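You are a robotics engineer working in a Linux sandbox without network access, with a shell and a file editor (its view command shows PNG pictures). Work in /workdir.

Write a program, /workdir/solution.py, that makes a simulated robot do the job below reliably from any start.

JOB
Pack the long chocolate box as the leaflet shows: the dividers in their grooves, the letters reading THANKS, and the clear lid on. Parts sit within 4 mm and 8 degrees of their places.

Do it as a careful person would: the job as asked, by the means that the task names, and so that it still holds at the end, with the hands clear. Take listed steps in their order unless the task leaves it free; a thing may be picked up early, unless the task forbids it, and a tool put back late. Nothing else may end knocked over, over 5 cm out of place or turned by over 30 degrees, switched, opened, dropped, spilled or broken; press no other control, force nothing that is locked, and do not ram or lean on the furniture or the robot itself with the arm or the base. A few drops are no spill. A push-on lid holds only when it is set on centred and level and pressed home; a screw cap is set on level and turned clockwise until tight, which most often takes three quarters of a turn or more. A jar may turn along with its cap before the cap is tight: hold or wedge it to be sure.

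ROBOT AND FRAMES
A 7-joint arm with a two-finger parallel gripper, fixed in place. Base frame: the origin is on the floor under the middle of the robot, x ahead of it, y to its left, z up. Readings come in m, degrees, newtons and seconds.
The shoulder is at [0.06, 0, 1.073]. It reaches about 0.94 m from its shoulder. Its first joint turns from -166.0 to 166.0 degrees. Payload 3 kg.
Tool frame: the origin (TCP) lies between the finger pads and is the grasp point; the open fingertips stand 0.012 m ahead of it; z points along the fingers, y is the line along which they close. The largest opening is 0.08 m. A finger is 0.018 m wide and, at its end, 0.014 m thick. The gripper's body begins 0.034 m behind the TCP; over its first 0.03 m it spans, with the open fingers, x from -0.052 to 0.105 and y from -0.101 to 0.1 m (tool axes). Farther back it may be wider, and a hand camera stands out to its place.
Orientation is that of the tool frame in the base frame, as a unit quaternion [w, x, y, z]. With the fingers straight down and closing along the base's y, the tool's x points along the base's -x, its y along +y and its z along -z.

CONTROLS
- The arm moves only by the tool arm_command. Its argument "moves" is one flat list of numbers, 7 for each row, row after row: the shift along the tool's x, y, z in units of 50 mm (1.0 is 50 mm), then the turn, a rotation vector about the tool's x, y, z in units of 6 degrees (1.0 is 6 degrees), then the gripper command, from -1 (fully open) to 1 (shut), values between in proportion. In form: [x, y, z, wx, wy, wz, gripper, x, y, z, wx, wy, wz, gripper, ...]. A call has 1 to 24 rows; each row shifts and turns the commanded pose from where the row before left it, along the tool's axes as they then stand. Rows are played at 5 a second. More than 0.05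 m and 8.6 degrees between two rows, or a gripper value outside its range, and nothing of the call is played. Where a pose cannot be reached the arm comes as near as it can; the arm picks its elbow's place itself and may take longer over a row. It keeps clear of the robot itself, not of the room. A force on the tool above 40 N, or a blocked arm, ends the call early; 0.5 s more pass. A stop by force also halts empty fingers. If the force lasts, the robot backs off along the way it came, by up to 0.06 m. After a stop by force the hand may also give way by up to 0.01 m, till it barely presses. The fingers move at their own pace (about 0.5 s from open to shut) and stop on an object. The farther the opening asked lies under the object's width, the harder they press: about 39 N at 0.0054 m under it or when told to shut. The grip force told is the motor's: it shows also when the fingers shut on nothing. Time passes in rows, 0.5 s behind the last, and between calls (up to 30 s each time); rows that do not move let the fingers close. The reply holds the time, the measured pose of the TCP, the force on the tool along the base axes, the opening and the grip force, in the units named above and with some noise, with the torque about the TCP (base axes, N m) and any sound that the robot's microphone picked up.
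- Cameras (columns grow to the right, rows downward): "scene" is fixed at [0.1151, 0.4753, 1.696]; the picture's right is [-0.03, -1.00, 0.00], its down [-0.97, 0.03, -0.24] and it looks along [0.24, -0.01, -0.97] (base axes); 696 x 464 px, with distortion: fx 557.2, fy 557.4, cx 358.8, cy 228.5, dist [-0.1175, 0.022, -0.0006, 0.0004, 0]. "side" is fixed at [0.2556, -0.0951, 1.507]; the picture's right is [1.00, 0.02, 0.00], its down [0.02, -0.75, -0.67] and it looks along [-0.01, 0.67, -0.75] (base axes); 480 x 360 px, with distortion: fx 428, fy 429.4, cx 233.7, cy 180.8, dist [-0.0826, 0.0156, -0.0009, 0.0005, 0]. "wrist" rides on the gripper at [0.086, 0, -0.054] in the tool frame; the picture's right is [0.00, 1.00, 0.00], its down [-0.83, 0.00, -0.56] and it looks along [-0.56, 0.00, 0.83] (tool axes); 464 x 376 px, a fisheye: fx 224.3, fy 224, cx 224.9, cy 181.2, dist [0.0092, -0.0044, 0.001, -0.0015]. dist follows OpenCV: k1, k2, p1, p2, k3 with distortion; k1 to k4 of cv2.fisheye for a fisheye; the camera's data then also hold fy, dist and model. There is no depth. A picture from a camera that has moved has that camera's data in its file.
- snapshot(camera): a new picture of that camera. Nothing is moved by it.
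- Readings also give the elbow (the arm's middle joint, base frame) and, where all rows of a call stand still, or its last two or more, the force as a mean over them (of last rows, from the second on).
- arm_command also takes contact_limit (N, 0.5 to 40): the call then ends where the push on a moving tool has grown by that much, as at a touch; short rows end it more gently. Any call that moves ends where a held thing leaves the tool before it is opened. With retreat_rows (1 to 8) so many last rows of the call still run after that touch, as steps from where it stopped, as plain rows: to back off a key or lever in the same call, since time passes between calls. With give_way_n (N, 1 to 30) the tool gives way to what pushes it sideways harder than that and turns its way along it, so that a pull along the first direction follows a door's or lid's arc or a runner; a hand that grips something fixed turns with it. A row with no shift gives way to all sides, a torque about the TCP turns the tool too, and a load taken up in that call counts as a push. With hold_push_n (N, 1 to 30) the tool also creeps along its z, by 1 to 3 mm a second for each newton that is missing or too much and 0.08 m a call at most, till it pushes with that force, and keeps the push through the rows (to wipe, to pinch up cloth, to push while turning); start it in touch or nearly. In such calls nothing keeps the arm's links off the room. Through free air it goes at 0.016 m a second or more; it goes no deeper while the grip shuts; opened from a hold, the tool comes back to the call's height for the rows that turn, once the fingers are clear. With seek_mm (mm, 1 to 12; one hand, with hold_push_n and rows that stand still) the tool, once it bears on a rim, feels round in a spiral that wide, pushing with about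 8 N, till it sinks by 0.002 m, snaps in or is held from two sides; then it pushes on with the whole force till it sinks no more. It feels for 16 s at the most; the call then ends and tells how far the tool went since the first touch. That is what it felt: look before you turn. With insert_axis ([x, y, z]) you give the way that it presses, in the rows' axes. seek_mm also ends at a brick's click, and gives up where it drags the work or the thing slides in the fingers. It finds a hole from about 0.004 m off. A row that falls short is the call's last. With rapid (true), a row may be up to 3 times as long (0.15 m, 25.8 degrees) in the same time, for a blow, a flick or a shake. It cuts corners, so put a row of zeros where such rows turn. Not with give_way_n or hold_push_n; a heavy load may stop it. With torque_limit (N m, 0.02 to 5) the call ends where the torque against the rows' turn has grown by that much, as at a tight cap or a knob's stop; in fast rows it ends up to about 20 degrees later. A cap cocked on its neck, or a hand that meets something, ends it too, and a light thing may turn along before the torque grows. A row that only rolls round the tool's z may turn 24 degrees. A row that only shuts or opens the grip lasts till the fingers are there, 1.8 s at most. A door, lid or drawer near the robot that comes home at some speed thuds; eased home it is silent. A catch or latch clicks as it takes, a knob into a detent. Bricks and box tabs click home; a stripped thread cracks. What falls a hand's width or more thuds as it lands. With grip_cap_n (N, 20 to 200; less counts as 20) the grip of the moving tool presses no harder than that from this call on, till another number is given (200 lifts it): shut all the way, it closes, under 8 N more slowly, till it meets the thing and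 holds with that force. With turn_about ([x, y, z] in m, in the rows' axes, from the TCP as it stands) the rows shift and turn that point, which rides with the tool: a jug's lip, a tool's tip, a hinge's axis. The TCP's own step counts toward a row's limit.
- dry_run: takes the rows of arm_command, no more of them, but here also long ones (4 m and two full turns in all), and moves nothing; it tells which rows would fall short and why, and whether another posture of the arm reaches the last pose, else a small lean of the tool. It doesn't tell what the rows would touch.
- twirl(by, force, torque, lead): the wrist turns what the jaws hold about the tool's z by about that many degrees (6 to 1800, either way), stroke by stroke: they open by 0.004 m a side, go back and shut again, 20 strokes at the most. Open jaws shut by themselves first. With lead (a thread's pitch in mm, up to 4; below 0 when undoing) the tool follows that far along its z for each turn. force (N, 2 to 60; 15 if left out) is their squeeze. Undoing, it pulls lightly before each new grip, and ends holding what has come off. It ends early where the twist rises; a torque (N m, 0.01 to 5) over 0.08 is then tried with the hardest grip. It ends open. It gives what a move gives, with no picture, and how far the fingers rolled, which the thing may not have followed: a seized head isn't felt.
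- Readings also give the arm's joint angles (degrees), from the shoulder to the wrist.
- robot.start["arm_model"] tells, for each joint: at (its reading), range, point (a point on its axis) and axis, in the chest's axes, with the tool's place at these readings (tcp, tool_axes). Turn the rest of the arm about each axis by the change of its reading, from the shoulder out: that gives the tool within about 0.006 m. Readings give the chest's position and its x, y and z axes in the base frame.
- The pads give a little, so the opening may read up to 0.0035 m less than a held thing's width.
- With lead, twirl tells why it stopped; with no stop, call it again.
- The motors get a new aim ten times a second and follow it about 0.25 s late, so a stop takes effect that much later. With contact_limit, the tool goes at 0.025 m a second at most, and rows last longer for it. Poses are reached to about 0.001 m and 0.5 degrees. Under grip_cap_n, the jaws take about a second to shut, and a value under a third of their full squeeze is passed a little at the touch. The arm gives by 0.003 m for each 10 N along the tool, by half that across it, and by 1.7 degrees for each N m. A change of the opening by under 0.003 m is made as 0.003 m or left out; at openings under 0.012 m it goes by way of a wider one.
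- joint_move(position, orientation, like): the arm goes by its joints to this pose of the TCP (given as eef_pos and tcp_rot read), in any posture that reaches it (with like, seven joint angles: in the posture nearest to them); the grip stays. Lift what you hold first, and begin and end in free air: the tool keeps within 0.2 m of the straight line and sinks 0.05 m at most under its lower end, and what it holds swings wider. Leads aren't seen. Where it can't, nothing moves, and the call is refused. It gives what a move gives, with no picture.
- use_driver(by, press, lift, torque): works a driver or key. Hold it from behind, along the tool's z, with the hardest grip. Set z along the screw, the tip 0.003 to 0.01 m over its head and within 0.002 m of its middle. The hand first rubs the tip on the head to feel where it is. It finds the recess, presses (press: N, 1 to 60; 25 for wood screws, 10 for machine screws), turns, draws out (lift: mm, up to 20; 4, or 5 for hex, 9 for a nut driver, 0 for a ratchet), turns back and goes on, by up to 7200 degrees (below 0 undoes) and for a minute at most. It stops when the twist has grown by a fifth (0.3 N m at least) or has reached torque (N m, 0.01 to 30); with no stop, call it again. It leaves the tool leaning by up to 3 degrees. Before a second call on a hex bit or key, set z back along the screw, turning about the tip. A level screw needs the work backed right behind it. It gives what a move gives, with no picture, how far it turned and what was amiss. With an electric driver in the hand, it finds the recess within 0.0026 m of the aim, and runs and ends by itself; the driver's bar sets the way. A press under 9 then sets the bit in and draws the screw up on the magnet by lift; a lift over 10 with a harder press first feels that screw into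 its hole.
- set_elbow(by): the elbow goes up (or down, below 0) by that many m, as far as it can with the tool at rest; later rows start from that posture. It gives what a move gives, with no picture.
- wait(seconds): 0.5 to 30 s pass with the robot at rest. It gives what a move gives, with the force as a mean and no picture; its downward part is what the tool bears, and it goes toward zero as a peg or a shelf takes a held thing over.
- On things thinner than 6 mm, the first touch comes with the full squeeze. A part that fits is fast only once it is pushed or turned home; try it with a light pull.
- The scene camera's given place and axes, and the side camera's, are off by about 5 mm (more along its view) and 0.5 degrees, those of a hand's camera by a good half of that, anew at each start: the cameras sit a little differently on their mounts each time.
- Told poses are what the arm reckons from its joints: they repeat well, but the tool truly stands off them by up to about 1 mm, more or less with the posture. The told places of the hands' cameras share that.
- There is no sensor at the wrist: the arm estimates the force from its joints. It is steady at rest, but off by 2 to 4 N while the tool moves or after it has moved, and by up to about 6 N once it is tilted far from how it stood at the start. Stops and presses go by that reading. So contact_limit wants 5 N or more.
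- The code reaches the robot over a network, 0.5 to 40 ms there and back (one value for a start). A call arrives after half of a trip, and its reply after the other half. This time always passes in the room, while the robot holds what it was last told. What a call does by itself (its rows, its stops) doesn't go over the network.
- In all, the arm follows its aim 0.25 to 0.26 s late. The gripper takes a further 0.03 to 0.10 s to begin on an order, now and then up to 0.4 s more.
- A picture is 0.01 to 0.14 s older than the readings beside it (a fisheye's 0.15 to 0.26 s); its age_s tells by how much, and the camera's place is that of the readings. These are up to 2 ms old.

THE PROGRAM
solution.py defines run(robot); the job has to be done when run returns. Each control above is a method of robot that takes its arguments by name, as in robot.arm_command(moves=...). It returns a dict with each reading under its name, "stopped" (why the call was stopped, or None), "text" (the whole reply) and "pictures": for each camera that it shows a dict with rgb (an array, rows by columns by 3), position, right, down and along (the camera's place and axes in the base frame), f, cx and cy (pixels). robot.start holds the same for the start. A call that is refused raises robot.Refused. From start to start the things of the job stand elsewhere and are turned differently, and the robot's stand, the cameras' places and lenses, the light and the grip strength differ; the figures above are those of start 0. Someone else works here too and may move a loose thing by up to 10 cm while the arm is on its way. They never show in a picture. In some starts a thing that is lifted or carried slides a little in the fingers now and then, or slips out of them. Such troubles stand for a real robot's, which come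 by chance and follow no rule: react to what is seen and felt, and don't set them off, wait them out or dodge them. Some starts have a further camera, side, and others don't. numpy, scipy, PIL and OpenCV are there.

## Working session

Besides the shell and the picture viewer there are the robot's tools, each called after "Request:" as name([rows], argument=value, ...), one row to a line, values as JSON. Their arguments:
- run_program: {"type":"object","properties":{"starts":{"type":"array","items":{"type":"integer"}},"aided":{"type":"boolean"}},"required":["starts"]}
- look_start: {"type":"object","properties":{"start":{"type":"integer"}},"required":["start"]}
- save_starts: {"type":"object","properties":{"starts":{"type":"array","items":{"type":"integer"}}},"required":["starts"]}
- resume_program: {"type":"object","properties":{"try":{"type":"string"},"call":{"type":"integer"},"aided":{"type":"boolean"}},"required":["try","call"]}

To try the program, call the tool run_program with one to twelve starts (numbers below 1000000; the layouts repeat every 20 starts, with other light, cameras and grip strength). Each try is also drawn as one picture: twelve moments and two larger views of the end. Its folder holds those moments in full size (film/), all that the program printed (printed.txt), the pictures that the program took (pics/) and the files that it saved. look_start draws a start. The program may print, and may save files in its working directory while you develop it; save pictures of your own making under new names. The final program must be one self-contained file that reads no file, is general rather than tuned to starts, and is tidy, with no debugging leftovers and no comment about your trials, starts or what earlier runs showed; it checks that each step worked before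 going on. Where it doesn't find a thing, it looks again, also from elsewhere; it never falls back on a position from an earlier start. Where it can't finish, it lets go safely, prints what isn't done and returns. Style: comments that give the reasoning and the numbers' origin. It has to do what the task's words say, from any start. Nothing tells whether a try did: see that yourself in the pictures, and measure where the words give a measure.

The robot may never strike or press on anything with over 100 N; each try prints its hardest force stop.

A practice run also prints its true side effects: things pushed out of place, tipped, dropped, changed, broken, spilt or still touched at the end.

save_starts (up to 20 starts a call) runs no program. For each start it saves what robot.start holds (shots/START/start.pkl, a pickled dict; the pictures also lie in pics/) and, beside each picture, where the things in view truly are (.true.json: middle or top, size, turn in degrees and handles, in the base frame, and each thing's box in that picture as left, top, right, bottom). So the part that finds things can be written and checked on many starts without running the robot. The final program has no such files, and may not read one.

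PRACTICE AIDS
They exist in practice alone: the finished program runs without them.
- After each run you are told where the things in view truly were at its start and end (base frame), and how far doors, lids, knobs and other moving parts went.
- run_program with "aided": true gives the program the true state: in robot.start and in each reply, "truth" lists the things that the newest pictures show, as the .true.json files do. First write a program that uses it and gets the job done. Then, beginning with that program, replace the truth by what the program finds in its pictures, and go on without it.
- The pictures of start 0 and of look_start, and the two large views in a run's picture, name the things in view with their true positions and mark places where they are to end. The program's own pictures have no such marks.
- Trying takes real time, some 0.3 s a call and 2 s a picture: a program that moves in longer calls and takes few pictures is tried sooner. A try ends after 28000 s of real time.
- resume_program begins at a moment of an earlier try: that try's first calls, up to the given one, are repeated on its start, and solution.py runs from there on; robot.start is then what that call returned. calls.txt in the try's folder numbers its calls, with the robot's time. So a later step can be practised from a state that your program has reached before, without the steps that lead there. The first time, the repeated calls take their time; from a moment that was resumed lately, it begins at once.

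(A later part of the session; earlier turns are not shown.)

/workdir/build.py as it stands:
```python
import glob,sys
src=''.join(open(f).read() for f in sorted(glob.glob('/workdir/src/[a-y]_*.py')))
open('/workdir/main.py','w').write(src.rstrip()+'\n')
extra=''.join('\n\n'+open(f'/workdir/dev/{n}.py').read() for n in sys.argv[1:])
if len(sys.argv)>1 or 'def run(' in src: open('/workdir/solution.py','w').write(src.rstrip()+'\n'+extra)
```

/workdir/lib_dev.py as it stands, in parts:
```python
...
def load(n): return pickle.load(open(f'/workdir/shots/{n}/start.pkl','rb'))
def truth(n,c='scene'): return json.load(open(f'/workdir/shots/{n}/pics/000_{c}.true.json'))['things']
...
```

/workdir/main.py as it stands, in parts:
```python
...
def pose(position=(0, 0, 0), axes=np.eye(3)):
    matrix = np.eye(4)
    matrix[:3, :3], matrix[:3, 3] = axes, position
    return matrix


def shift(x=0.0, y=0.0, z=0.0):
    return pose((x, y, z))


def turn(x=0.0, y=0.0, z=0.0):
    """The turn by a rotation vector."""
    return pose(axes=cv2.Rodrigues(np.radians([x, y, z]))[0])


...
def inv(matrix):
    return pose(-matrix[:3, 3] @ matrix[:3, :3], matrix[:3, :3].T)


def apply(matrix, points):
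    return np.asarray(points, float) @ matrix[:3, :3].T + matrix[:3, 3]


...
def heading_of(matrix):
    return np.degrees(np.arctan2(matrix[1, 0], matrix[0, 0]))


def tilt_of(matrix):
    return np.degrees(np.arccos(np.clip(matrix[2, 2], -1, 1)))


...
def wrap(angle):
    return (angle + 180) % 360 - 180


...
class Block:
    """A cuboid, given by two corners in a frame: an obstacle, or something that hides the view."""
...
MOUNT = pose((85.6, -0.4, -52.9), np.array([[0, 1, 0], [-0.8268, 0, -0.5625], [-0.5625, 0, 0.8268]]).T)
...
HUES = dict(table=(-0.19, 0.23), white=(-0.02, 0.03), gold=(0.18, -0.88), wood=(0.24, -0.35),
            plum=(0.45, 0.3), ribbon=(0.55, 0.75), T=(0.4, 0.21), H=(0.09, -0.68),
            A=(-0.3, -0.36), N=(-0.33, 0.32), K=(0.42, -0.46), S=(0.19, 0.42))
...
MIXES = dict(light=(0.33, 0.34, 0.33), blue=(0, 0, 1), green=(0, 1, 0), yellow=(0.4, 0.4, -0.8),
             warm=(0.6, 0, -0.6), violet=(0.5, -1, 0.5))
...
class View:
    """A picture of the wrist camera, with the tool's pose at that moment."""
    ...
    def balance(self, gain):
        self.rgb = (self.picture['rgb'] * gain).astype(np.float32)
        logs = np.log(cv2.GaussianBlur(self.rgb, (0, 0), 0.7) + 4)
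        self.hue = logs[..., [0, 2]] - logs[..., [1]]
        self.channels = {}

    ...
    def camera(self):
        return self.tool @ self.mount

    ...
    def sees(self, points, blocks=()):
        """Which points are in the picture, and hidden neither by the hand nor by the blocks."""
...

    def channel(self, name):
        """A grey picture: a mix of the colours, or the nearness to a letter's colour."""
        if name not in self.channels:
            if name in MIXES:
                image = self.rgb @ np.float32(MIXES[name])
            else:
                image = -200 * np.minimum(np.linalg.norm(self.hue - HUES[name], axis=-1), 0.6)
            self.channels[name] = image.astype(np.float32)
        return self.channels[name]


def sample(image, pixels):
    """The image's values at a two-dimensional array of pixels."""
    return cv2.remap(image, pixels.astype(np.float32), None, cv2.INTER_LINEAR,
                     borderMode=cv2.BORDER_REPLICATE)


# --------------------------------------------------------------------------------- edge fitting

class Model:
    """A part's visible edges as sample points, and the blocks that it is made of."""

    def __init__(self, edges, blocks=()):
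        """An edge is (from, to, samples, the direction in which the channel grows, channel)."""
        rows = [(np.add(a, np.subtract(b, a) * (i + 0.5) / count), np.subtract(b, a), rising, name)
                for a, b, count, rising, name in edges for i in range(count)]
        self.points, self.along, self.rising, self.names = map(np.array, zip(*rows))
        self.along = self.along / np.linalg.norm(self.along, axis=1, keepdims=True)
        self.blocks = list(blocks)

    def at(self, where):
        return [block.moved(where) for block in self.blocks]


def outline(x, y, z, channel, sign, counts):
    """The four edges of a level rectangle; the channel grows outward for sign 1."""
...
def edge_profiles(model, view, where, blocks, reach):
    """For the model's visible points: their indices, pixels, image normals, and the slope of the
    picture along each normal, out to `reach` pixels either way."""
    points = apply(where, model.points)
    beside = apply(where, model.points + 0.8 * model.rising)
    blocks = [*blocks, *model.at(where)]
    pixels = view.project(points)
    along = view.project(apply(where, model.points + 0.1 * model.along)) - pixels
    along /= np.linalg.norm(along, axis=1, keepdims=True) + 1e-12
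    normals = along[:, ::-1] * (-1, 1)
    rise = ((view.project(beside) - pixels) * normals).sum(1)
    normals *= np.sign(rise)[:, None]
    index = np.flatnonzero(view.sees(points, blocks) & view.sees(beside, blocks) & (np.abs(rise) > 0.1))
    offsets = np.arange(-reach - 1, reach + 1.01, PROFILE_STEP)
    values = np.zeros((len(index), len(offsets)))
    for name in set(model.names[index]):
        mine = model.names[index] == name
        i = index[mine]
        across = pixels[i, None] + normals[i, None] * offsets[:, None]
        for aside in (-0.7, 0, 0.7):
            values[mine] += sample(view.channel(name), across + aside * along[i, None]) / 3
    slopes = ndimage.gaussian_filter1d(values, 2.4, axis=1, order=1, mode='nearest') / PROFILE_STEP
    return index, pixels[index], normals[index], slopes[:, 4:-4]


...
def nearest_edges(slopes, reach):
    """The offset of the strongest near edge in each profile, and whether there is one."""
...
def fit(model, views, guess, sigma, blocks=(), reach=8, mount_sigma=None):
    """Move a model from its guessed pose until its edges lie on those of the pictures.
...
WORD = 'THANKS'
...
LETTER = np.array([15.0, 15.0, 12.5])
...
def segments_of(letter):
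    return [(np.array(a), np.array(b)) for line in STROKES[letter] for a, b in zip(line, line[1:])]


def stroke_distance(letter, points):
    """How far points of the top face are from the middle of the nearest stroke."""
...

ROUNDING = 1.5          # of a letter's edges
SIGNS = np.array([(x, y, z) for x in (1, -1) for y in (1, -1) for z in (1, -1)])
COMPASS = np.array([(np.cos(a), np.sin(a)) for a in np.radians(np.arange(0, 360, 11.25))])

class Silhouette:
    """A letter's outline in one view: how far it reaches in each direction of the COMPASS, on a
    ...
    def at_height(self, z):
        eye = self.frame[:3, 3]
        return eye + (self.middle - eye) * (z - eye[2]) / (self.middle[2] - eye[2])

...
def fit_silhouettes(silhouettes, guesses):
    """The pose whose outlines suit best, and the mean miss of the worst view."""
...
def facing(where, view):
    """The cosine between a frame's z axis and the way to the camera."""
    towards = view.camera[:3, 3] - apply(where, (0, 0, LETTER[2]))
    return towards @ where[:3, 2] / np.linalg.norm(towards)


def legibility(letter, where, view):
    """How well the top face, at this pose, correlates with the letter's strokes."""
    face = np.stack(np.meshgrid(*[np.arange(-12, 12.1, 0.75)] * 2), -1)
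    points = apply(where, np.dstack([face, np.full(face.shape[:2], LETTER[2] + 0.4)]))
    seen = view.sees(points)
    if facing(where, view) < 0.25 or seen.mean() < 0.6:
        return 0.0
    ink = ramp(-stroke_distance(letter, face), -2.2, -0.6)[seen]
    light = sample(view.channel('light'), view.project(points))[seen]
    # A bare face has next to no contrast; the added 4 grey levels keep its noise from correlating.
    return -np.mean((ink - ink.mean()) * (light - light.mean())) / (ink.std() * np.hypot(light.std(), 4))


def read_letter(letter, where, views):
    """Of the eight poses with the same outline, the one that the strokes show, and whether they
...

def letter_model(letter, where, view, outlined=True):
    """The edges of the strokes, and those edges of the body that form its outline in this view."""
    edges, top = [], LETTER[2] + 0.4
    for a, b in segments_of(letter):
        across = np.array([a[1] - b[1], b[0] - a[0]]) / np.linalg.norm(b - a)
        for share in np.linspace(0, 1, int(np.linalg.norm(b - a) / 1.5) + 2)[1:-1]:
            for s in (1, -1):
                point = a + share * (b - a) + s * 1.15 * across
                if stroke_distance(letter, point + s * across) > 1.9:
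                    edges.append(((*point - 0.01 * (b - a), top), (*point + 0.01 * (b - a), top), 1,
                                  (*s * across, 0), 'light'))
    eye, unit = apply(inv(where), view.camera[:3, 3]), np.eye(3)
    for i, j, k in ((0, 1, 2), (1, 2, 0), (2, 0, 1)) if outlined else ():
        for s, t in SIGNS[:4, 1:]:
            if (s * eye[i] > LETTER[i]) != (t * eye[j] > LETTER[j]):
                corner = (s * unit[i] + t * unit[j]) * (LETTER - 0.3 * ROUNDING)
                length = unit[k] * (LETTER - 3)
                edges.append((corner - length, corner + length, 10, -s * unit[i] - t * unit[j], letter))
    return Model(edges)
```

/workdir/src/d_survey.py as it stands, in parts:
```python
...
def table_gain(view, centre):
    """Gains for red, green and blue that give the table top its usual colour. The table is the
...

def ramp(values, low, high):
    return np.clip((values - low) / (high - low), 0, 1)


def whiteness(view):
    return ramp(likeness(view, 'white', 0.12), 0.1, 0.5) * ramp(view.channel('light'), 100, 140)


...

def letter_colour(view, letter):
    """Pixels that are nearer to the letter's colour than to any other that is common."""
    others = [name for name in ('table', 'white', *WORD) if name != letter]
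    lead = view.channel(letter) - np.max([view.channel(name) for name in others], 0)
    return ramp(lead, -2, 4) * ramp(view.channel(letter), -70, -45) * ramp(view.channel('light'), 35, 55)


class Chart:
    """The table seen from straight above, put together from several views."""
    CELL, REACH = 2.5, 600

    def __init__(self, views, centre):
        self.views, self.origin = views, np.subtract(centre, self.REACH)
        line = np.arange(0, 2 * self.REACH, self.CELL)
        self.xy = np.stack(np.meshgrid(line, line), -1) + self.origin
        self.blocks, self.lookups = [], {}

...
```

View /workdir/v/a.png

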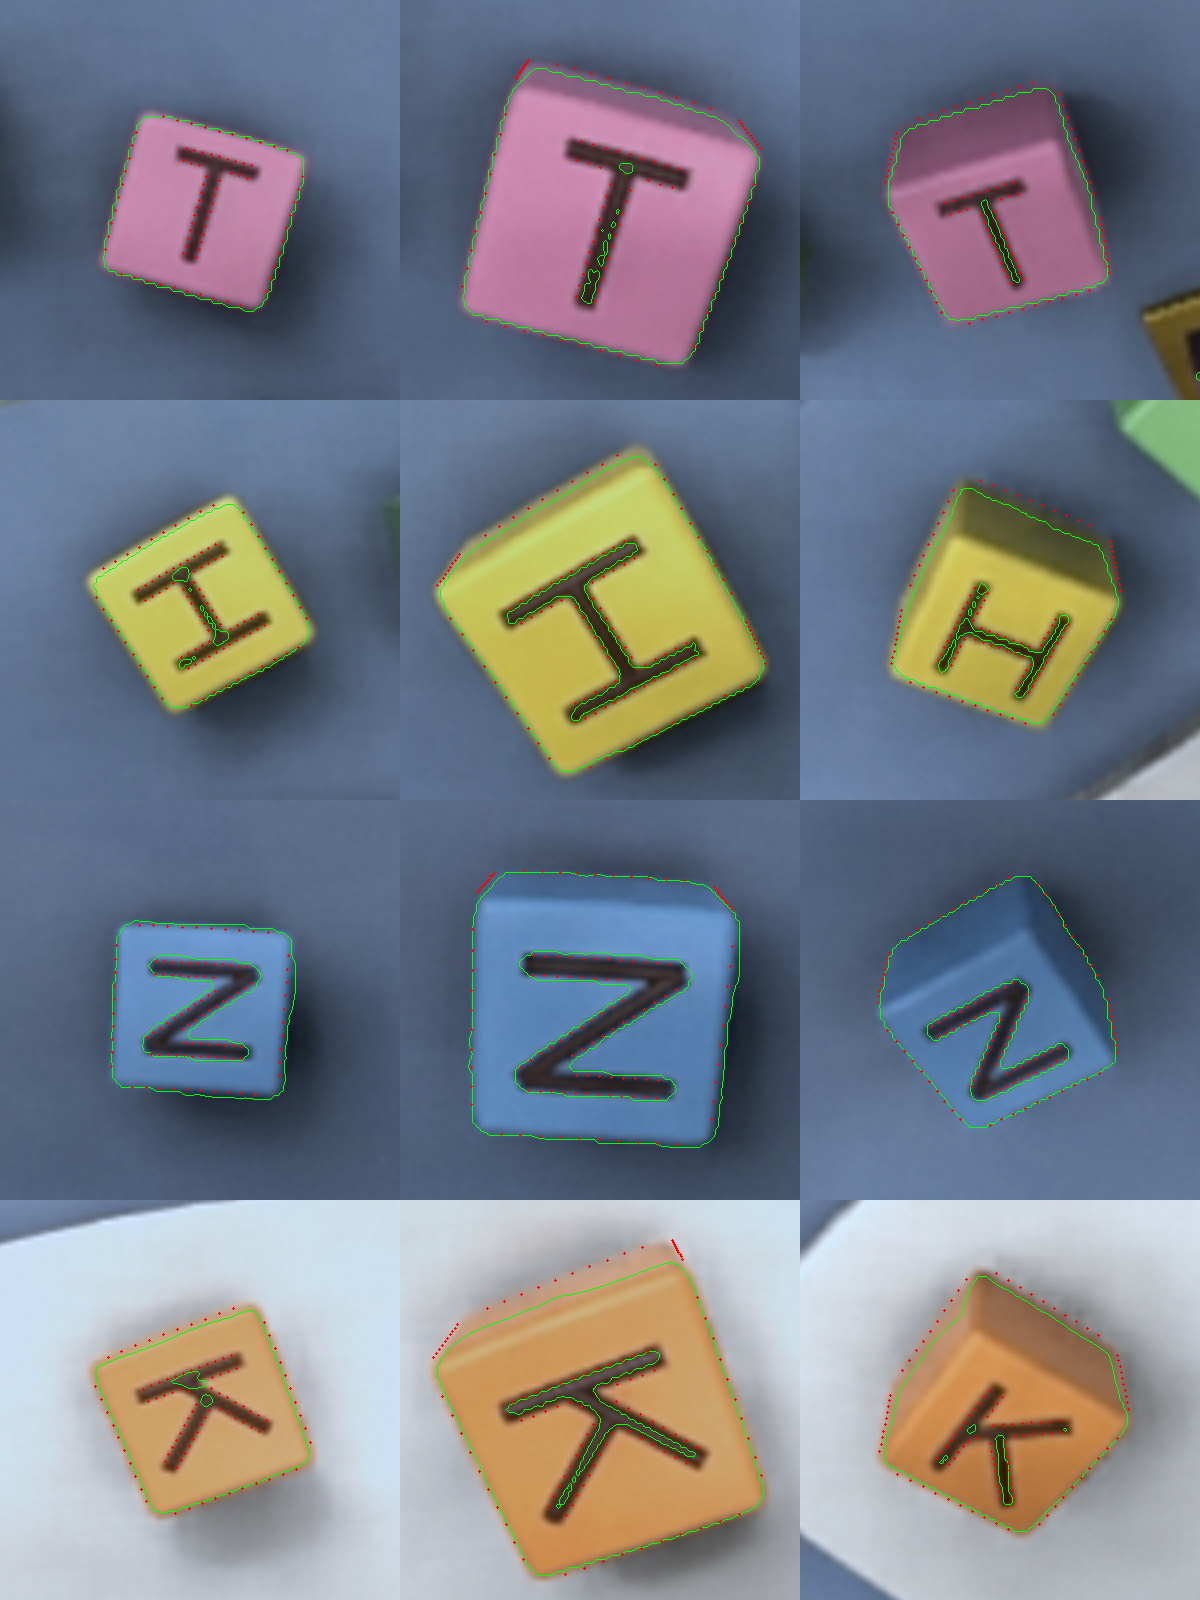

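```bash
cd /workdir; cat > ed.py <<'E'
def sub(f,a,b):
    f='/workdir/'+f; s=open(f).read(); assert s.count(a)==1,(f,a,s.count(a)); open(f,'w').write(s.replace(a,b))
def cut(f,a,b,new=''):
    f='/workdir/'+f; s=open(f).read(); assert s.count(a)==1,(f,a,s.count(a)); i=s.index(a); j=s.index(b,i+1) if b else len(s); open(f,'w').write(s[:i]+new+s[j:])
E
python - <<'E'
from ed import *
f='src/b_vision.py'
cut(f,'    def channel(self, name):','def sample','''    def channel(self, name):
        """A grey picture: a mix of the colours, or for a letter how far (in percent) the hue has
        gone from that of the table or board towards the letter's."""
        if name not in self.channels:
            if name in MIXES:
                image = self.rgb @ np.float32(MIXES[name])
            else:
                ways = [np.subtract(HUES[name], HUES[ground]) for ground in ('table', 'white')]
                offset = self.hue - HUES[name]
                image = 100 + 100 * np.min([offset @ way / (way @ way) for way in ways], 0)
                aside = np.min([np.abs(offset @ (way[1], -way[0])) / np.linalg.norm(way) for way in ways], 0)
                image = np.clip(image, -20, 110) * (1 - ramp(aside, 0.14, 0.3))
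            self.channels[name] = image.astype(np.float32)
        return self.channels[name]


def ramp(values, low, high):
    return np.clip((values - low) / (high - low), 0, 1)


''')
cut(f,'    def __init__(self, edges, blocks=()):','    def at(self','''    def __init__(self, edges, blocks=()):
        """An edge is (from, to, samples, the direction in which the channel grows, channel). One
        that shows only as part of the outline adds the normals of its two faces."""
        rows = [(np.add(a, np.subtract(b, a) * (i + 0.5) / count), np.subtract(b, a), rising, name,
                 faces or np.zeros((2, 3)))
                for a, b, count, rising, name, *faces in edges for i in range(count)]
        self.points, self.along, self.rising, self.names, self.faces = map(np.array, zip(*rows))
        self.along = self.along / np.linalg.norm(self.along, axis=1, keepdims=True)
        self.blocks = list(blocks)

''')
sub(f,'''    index = np.flatnonzero(view.sees(points, blocks) & view.sees(beside, blocks) & (np.abs(rise) > 0.1))
''','''    facing = np.einsum('nfk,nk->nf', model.faces, apply(inv(where), view.camera[:3, 3]) - model.points)
    index = np.flatnonzero(view.sees(points, blocks) & view.sees(beside, blocks)
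                           & (np.abs(rise) > 0.1) & (facing.prod(1) <= 0))
''')
f='src/d_survey.py'
cut(f,'def ramp','def whiteness')
cut(f,'def letter_colour','class Chart','''def letter_colour(view, letter):
    """How surely a pixel is the letter's. Its glossy sides take on much of the table's colour."""
    least = 55 if letter == 'N' else 40
    return ramp(view.channel(letter), least - 10, least + 10) * ramp(view.channel('light'), 30, 45)


''')
f='src/e_letters.py'
cut(f,'def letter_model',None,'''def body_edges(half, inset, count, channel):
    """The twelve edges of a cuboid, for those that form its outline."""
    edges, unit = [], np.eye(3)
    for i, j, k in ((0, 1, 2), (1, 2, 0), (2, 0, 1)):
        for s, t in SIGNS[:4, 1:]:
            corner, length = (s * unit[i] + t * unit[j]) * (half - inset), 0.8 * unit[k] * half
            edges.append((corner - length, corner + length, count[k], -s * unit[i] - t * unit[j], channel,
                          s * unit[i], t * unit[j]))
    return edges


def stroke_edges(letter):
    edges = []
    for a, b in segments_of(letter):
        across = np.array([a[1] - b[1], b[0] - a[0]]) / np.linalg.norm(b - a)
        for share in np.linspace(0, 1, int(np.linalg.norm(b - a) / 1.5) + 2)[1:-1]:
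            for s in (1, -1):
                point = a + share * (b - a) + s * 1.15 * across
                if stroke_distance(letter, point + s * across) > 1.9:
                    edges.append(((*point - 0.01 * (b - a), PIPING), (*point + 0.01 * (b - a), PIPING), 1,
                                  (*s * across, 0), 'light'))
    return edges


def letter_model(letter, strokes=True):
    # Seen aslant, a rounded edge's outline lies 0.3 radii inside the sharp corner.
    edges = body_edges(LETTER, 0.3 * ROUNDING, (10, 10, 8), letter) + (stroke_edges(letter) if strokes else [])
    return Model(edges, [Block(1 - LETTER, LETTER - 1)])
''')
sub(f,'LETTER[2] + 0.4','PIPING')
sub(f,'''ROUNDING = 1.5          # of a letter's edges
''','''ROUNDING = 1.5          # of a letter's edges
PIPING = 12.9           # the height of the strokes over its middle
''')
E
python build.py; python t_survey.py 'runs/008_*' | grep leaf| cut -c1-200; cat > t_let.py <<'E'
from lib_dev import *
from main import *
import main as M
import time
np.set_printoptions(linewidth=250,suppress=True)
L=pickle.load(open('tour2.pkl','rb')); T={t['name'].split()[0]:t for t in truth(0)}
cal=np.load('cal0.npy'); mount=shift(*cal[:3]*1e3)@MOUNT; mount[:3,:3]=turn(*np.degrees(cal[3:]))[:3,:3]@MOUNT[:3,:3]
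for l,n in zip(WORD,'pink yellow green blue orange purple'.split()):
    t0=time.time(); c=np.array(T[n]['centre'])*1e3-[0,0,720]; c[2]=12.5+(8 if l=='K' else 0)
    vs=[View(p,80,mount,1) for p in L[n]]
    for v in vs: v.balance(table_gain(v,c[:2]))
    S=[Silhouette(v,l,c+[5,-5,3],[]) for v in vs]
    p=S[0].at_height(15)
    W,m=fit_silhouettes(S,[pose(p)@turn(z=a) for a in (0,30,60)]+[pose(p)@turn(z=a)@turn(x=90) for a in range(0,180,45)])
    W,ok=read_letter(l,W,vs)
    print(l,ok,round(m,2),(W[:3,3]-c).round(1),round(wrap(heading_of(W)-T[n]['yaw']),1),round(tilt_of(W),1),np.round([legibility(l,W,v) for v in vs],2),round(time.time()-t0,2))
    for M.PIPING in (12.5,13,13.5,14):
        W2,sh=fit(letter_model(l),vs,W,(2,2,2,6,6,3),reach=5); print('   ',M.PIPING,(W2[:3,3]-c).round(1),round(wrap(heading_of(W2)-T[n]['yaw']),1),round(tilt_of(W2),1),round(sh,2))
E
python t_let.py
```

```text
13 leaf (2, -2, 0) box (0, -3, 0) rack True lid (0, -3, 1) {'T': [2, 71], 'H': [3], 'A': [1], 'N': [8], 'K': [2], 'S': [2, 157]} 7.3
21 leaf ok box (1, -2, 1) rack (1, -4, 0) lid (2, -1, 0) {'T': [0, 233, 329], 'H': [11, 424], 'A': [1], 'N': [3], 'K': [2], 'S': [4, 256]} 6.7
22 leaf ok box (2, 1, 0) rack (1, 1, 0) lid (2, 1, -1) {'T': [2, 325, 559], 'H': [2], 'A': [3], 'N': [4], 'K': [3, 574], 'S': [2, 212, 220]} 6.7
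23 leaf (1, -3, 0) box (-1, -2, 0) rack (-1, -3, 0) lid (-3, -2, 0) {'T': [2, 248, 333], 'H': [1, 191], 'A': [3], 'N': [4], 'K': [1], 'S': [0, 326, 286]} 7.2
25 leaf (0, -2, 0) box (-1, -1, 0) rack (-2, -1, 0) lid (-1, -1, -1) {'T': [2, 525, 250], 'H': [0, 189], 'A': [0], 'N': [3], 'K': [2, 293], 'S': [0, 124, 94]} 7.5
32 leaf (1, 0, 1) box (0, -3, 0) rack (0, -3, 0) lid (-1, -3, 0) {'T': [4, 132], 'H': [0], 'A': [25], 'N': [7], 'K': [5], 'S': [4, 204, 166]} 6.7
49 leaf ok box (1, 0, 0) rack (2, -2, -1) lid (0, -2, 0) {'T': [9, 220], 'H': [0], 'A': [4], 'N': [1], 'K': [0], 'S': [1, 234, 198]} 6.7
54 leaf ok box (3, -3, 0) rack (4, -4, 0) lid (2, -2, 0) {'T': [7, 140, 245], 'H': [4], 'A': [4], 'N': [3], 'K': [3], 'S': [3, 153, 134]} 8.3
6 leaf (0, -1, 0) box (-1, -2, 0) rack (-3, -3, 0) lid (-2, -3, 0) {'T': [2, 108, 609], 'H': [2], 'A': [3], 'N': [5], 'K': [1, 75, 150], 'S': [2, 209, 168]} 6.8
8 leaf ok box (-1, -5, 0) rack True lid (0, -4, 2) {'T': [4, 91], 'H': [4, 236], 'A': [7], 'N': [4], 'K': [3, 297], 'S': [8, 215, 178]} 6.9
T True 0.59 [ 0.6  0.2 -0.5] -0.1 2.0 [0.93 0.87 0.9 ] 0.93
    12.5 [2.2 1.  0.9] -0.4 10.4 1.0
    13 [2.3 1.1 0.5] -0.4 10.4 1.0
    13.5 [ 2.4  1.1 -0. ] -0.4 10.4 1.0
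    14 [ 2.5  1.1 -0.5] -0.4 10.4 1.0
H True 0.46 [ 1.5 -0.1 -3.5] 179.7 9.9 [0.85 0.78 0.71] 0.63
    12.5 [ 0.6  0.3 -0.9] 179.8 3.5 1.0
    13 [ 0.6  0.3 -1.4] 179.7 3.5 1.0
    13.5 [ 0.6  0.3 -1.9] 179.7 3.4 1.0
    14 [ 0.7  0.3 -2.4] 179.7 3.4 1.0
A True 0.51 [ 0.7 -0.5 -1. ] -0.7 2.0 [0.94 0.91 0.88] 0.6
    12.5 [ 1.1 -0.7 -0.6] -0.0 4.0 1.0
    13 [ 1.1 -0.7 -1.1] -0.0 4.0 1.0
    13.5 [ 1.2 -0.7 -1.6] -0.0 4.0 1.0
    14 [ 1.2 -0.7 -2.1] -0.0 4.0 1.0
N True 0.47 [ 0.6 -0.3 -1.8] -0.6 1.8 [0.93 0.87 0.72] 0.67
    12.5 [ 1.4 -0.4 -1.8] -0.7 4.4 1.0
    13 [ 1.4 -0.4 -2.3] -0.7 4.4 1.0
    13.5 [ 1.4 -0.4 -2.7] -0.7 4.4 1.0
    14 [ 1.5 -0.4 -3.2] -0.7 4.4 1.0
K True 0.49 [ 1.5  0.2 -3.8] -1.4 5.9 [0.91 0.92 0.75] 0.61
    12.5 [ 1.1  0.9 -0.8] -0.3 6.7 0.96
    13 [ 1.2  0.9 -1.3] -0.3 6.6 0.96
    13.5 [ 1.2  1.  -1.7] -0.3 6.6 0.96
    14 [ 1.3  1.  -2.2] -0.3 6.6 0.96
S True 0.32 [ 0.5 -0.4 -0.8] 179.6 3.7 [0.95 0.9  0.84] 0.59
    12.5 [ 0.2 -0.6 -0.5] -177.7 1.0 0.97
    13 [ 0.2 -0.6 -1. ] -177.7 1.0 0.97
    13.5 [ 0.2 -0.6 -1.5] -177.7 1.0 0.97
    14 [ 0.2 -0.6 -2. ] -177.7 1.0 0.97
```

```bash
cd /workdir; cat > t.py <<'E'
from lib_dev import *
from main import *
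import main as M
np.set_printoptions(linewidth=250,suppress=True)
L=pickle.load(open('tour2.pkl','rb')); T={t['name'].split()[0]:t for t in truth(0)}
cal=np.load('cal0.npy'); mount=shift(*cal[:3]*1e3)@MOUNT; mount[:3,:3]=turn(*np.degrees(cal[3:]))[:3,:3]@MOUNT[:3,:3]
for l,n in zip(WORD,'pink yellow green blue orange purple'.split()):
    c=np.array(T[n]['centre'])*1e3-[0,0,720]; c[2]=12.5+(8 if l=='K' else 0); W=pose(c)@turn(z=T[n]['yaw'])
    for p in L[n]:
        v=View(p,80,mount,1); v.balance(table_gain(v,c[:2]))
        m=letter_model(l); mb=letter_model(l,False); ms=Model(stroke_edges(l))
        W2,sh=fit(ms,[v],W,(2,2,0,0,0,1),reach=4)
        i,px,nr,sl=edge_profiles(mb,v,W2,[],3); off,f=nearest_edges(sl,3)
        d=np.linalg.norm(v.camera[:3,3]-c)/224
        g={}
        for k,o in zip(i,off): g.setdefault(tuple(-mb.rising[k].astype(int)),[]).append(o*d)
        print(l,apply(inv(W),v.camera[:3,3]).round(),(W2[:2,3]-c[:2]).round(1),' '.join(''.join('0+-'[q] for q in k)+':%.1f'%np.median(a) for k,a in g.items()))
E
python t.py
```

```text
T [ -3.  11. 173.] [0.2 0.2] 
T [ -8.  31. 113.] [0.2 0.4] 
T [ 28.  77. 133.] [-0.6 -0.3] 
H [-10.   6. 173.] [-0.1 -0.1] 
H [-28.  17. 113.] [-0.4 -0.3] 
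H [-33.  76. 133.] [-0.9 -0.2] 
A [  4.  12. 173.] [ 0.3 -0.6] 
A [ 10.  31. 113.] [-0.1 -0.7] 
A [ 64.  51. 133.] [-0.6 -0.7] 
N [-12.  -1. 173.] [ 0.2 -0.4] 
N [-32.  -2. 113.] [-0.2 -0.7] 
N [-69.  44. 133.] [-0.9 -0.8] 
K [-12.   5. 165.] [ 0.3 -0.1] 
K [-30.  13. 105.] [-0.4 -0.2] 
K [-45.  69. 125.] [-0.9 -0.1] 
S [  7. -11. 173.] [-0.2 -0.2] 
S [ 30. -43. 144.] [ 0.1 -0.6] 
S [  0. -82. 133.] [-0.9 -0.7] 
```

```bash
cd /workdir; python - <<'E'
from ed import *
sub('src/e_letters.py','Block(1 - LETTER, LETTER - 1)','Block(2 - LETTER, LETTER - 2)')
E
python build.py; python t.py; python t_let.py
```

```text
T [ -3.  11. 173.] [0.2 0.2] 0++:-1.1 0-+:-1.3 +0+:-1.2 -0+:-1.2
T [ -8.  31. 113.] [0.2 0.4] ++0:0.3 -+0:-0.2 0+-:-0.1 0-+:-0.5 +0+:-0.9 -0+:-0.9
T [ 28.  77. 133.] [-0.6 -0.3] +-0:0.0 -+0:0.2 0+-:0.7 0-+:-0.3 -0+:-0.7 +0-:-0.9
H [-10.   6. 173.] [-0.1 -0.1] 0++:-0.8 0-+:-0.6 +0+:-1.1 -0+:-1.1
H [-28.  17. 113.] [-0.4 -0.3] ++0:-0.4 --0:0.2 0+-:-0.3 0-+:-0.1 +0+:-0.7 -0-:-0.2
H [-33.  76. 133.] [-0.9 -0.2] ++0:0.4 --0:0.2 0+-:1.1 0-+:0.1 +0+:-0.2 -0-:-0.1
A [  4.  12. 173.] [ 0.3 -0.6] 0++:-0.9 0-+:-1.3 +0+:-0.9 -0+:-0.8
A [ 10.  31. 113.] [-0.1 -0.7] ++0:0.3 -+0:0.4 0+-:0.0 0-+:-0.7 +0+:-0.8 -0+:-0.4
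A [ 64.  51. 133.] [-0.6 -0.7] +-0:0.6 -+0:0.2 0+-:0.2 0-+:-0.3 -0+:-0.5 +0-:0.8
N [-12.  -1. 173.] [ 0.2 -0.4] 0++:-1.5 0-+:-1.1 +0+:-1.2 -0+:-1.3
N [-32.  -2. 113.] [-0.2 -0.7] -+0:0.3 --0:0.4 0++:-1.0 0-+:-0.7 +0+:-0.5 -0-:-0.1
N [-69.  44. 133.] [-0.9 -0.8] ++0:0.4 --0:0.3 0+-:-0.2 0-+:0.0 +0+:-0.0 -0-:0.5
K [-12.   5. 165.] [ 0.3 -0.1] 0++:-0.1 0-+:-0.1 +0+:-0.5 -0+:-0.4
K [-30.  13. 105.] [-0.4 -0.2] -+0:0.5 --0:0.8 0++:-0.1 0-+:0.3 +0+:-0.2 -0-:0.2
K [-45.  69. 125.] [-0.9 -0.1] ++0:0.8 --0:0.7 0+-:1.2 0-+:0.5 +0+:0.2 -0-:0.5
S [  7. -11. 173.] [-0.2 -0.2] 0++:-0.7 0-+:-0.9 +0+:-1.1 -0+:-0.8
S [ 30. -43. 144.] [ 0.1 -0.6] ++0:-0.4 --0:0.5 0++:-0.5 0--:0.2 -0+:-1.0 +0-:-0.5
S [  0. -82. 133.] [-0.9 -0.7] +-0:0.2 --0:0.1 0++:-0.5 0--:0.9 +0+:-0.8 -0+:-0.9
T True 0.59 [ 0.6  0.2 -0.5] -0.1 2.0 [0.93 0.87 0.9 ] 0.63
    12.5 [-0.2  0.3  1.9] -0.4 0.9 0.65
    13 [-0.1  0.2  1.1] -0.5 0.4 0.64
    13.5 [0.1 0.1 0.4] -0.6 0.2 0.62
    14 [ 0.1  0.1 -0.1] -0.7 0.4 0.61
H True 0.46 [ 1.5 -0.1 -3.5] 179.7 9.9 [0.85 0.78 0.71] 0.59
    12.5 [-0.3 -0.2 -0.5] -179.8 0.9 0.81
    13 [ 0.  -0.3 -1. ] 179.6 1.3 0.82
    13.5 [ 0.1 -0.4 -1.4] 179.5 1.8 0.81
    14 [ 0.3 -0.5 -1.8] 179.4 2.7 0.8
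A True 0.51 [ 0.7 -0.5 -1. ] -0.7 2.0 [0.94 0.91 0.88] 0.79
    12.5 [ 0.3 -0.9 -0.3] -0.2 1.4 0.8
    13 [ 0.4 -0.9 -0.6] -0.1 1.8 0.8
    13.5 [ 0.5 -0.9 -1. ] -0.1 2.1 0.79
    14 [ 0.6 -0.9 -1.5] -0.0 2.4 0.75
N True 0.47 [ 0.6 -0.3 -1.8] -0.6 1.8 [0.93 0.87 0.72] 0.66
    12.5 [ 0.3 -0.6 -1.3] -0.1 1.0 0.82
    13 [ 0.3 -0.7 -1.6] -0.1 0.7 0.82
    13.5 [ 0.3 -0.7 -1.9] -0.1 0.5 0.8
    14 [ 0.4 -0.7 -2.3] -0.3 0.5 0.78
K True 0.49 [ 1.5  0.2 -3.8] -1.4 5.9 [0.91 0.92 0.75] 0.7
    12.5 [ 0.2  0.1 -1.3] -0.3 0.6 0.86
    13 [ 0.2  0.1 -1.6] -0.3 1.0 0.86
    13.5 [ 0.3  0.1 -1.8] -0.4 1.5 0.86
    14 [ 0.4 -0.  -2. ] -0.4 2.0 0.84
S True 0.32 [ 0.5 -0.4 -0.8] 179.6 3.7 [0.95 0.9  0.84] 0.75
    12.5 [ 0.3 -0.7 -0.4] -179.9 1.9 0.77
    13 [ 0.3 -0.7 -0.7] -179.8 2.1 0.76
    13.5 [ 0.4 -0.7 -1. ] -179.8 2.4 0.75
    14 [ 0.4 -0.7 -1.3] -179.6 2.7 0.73
```

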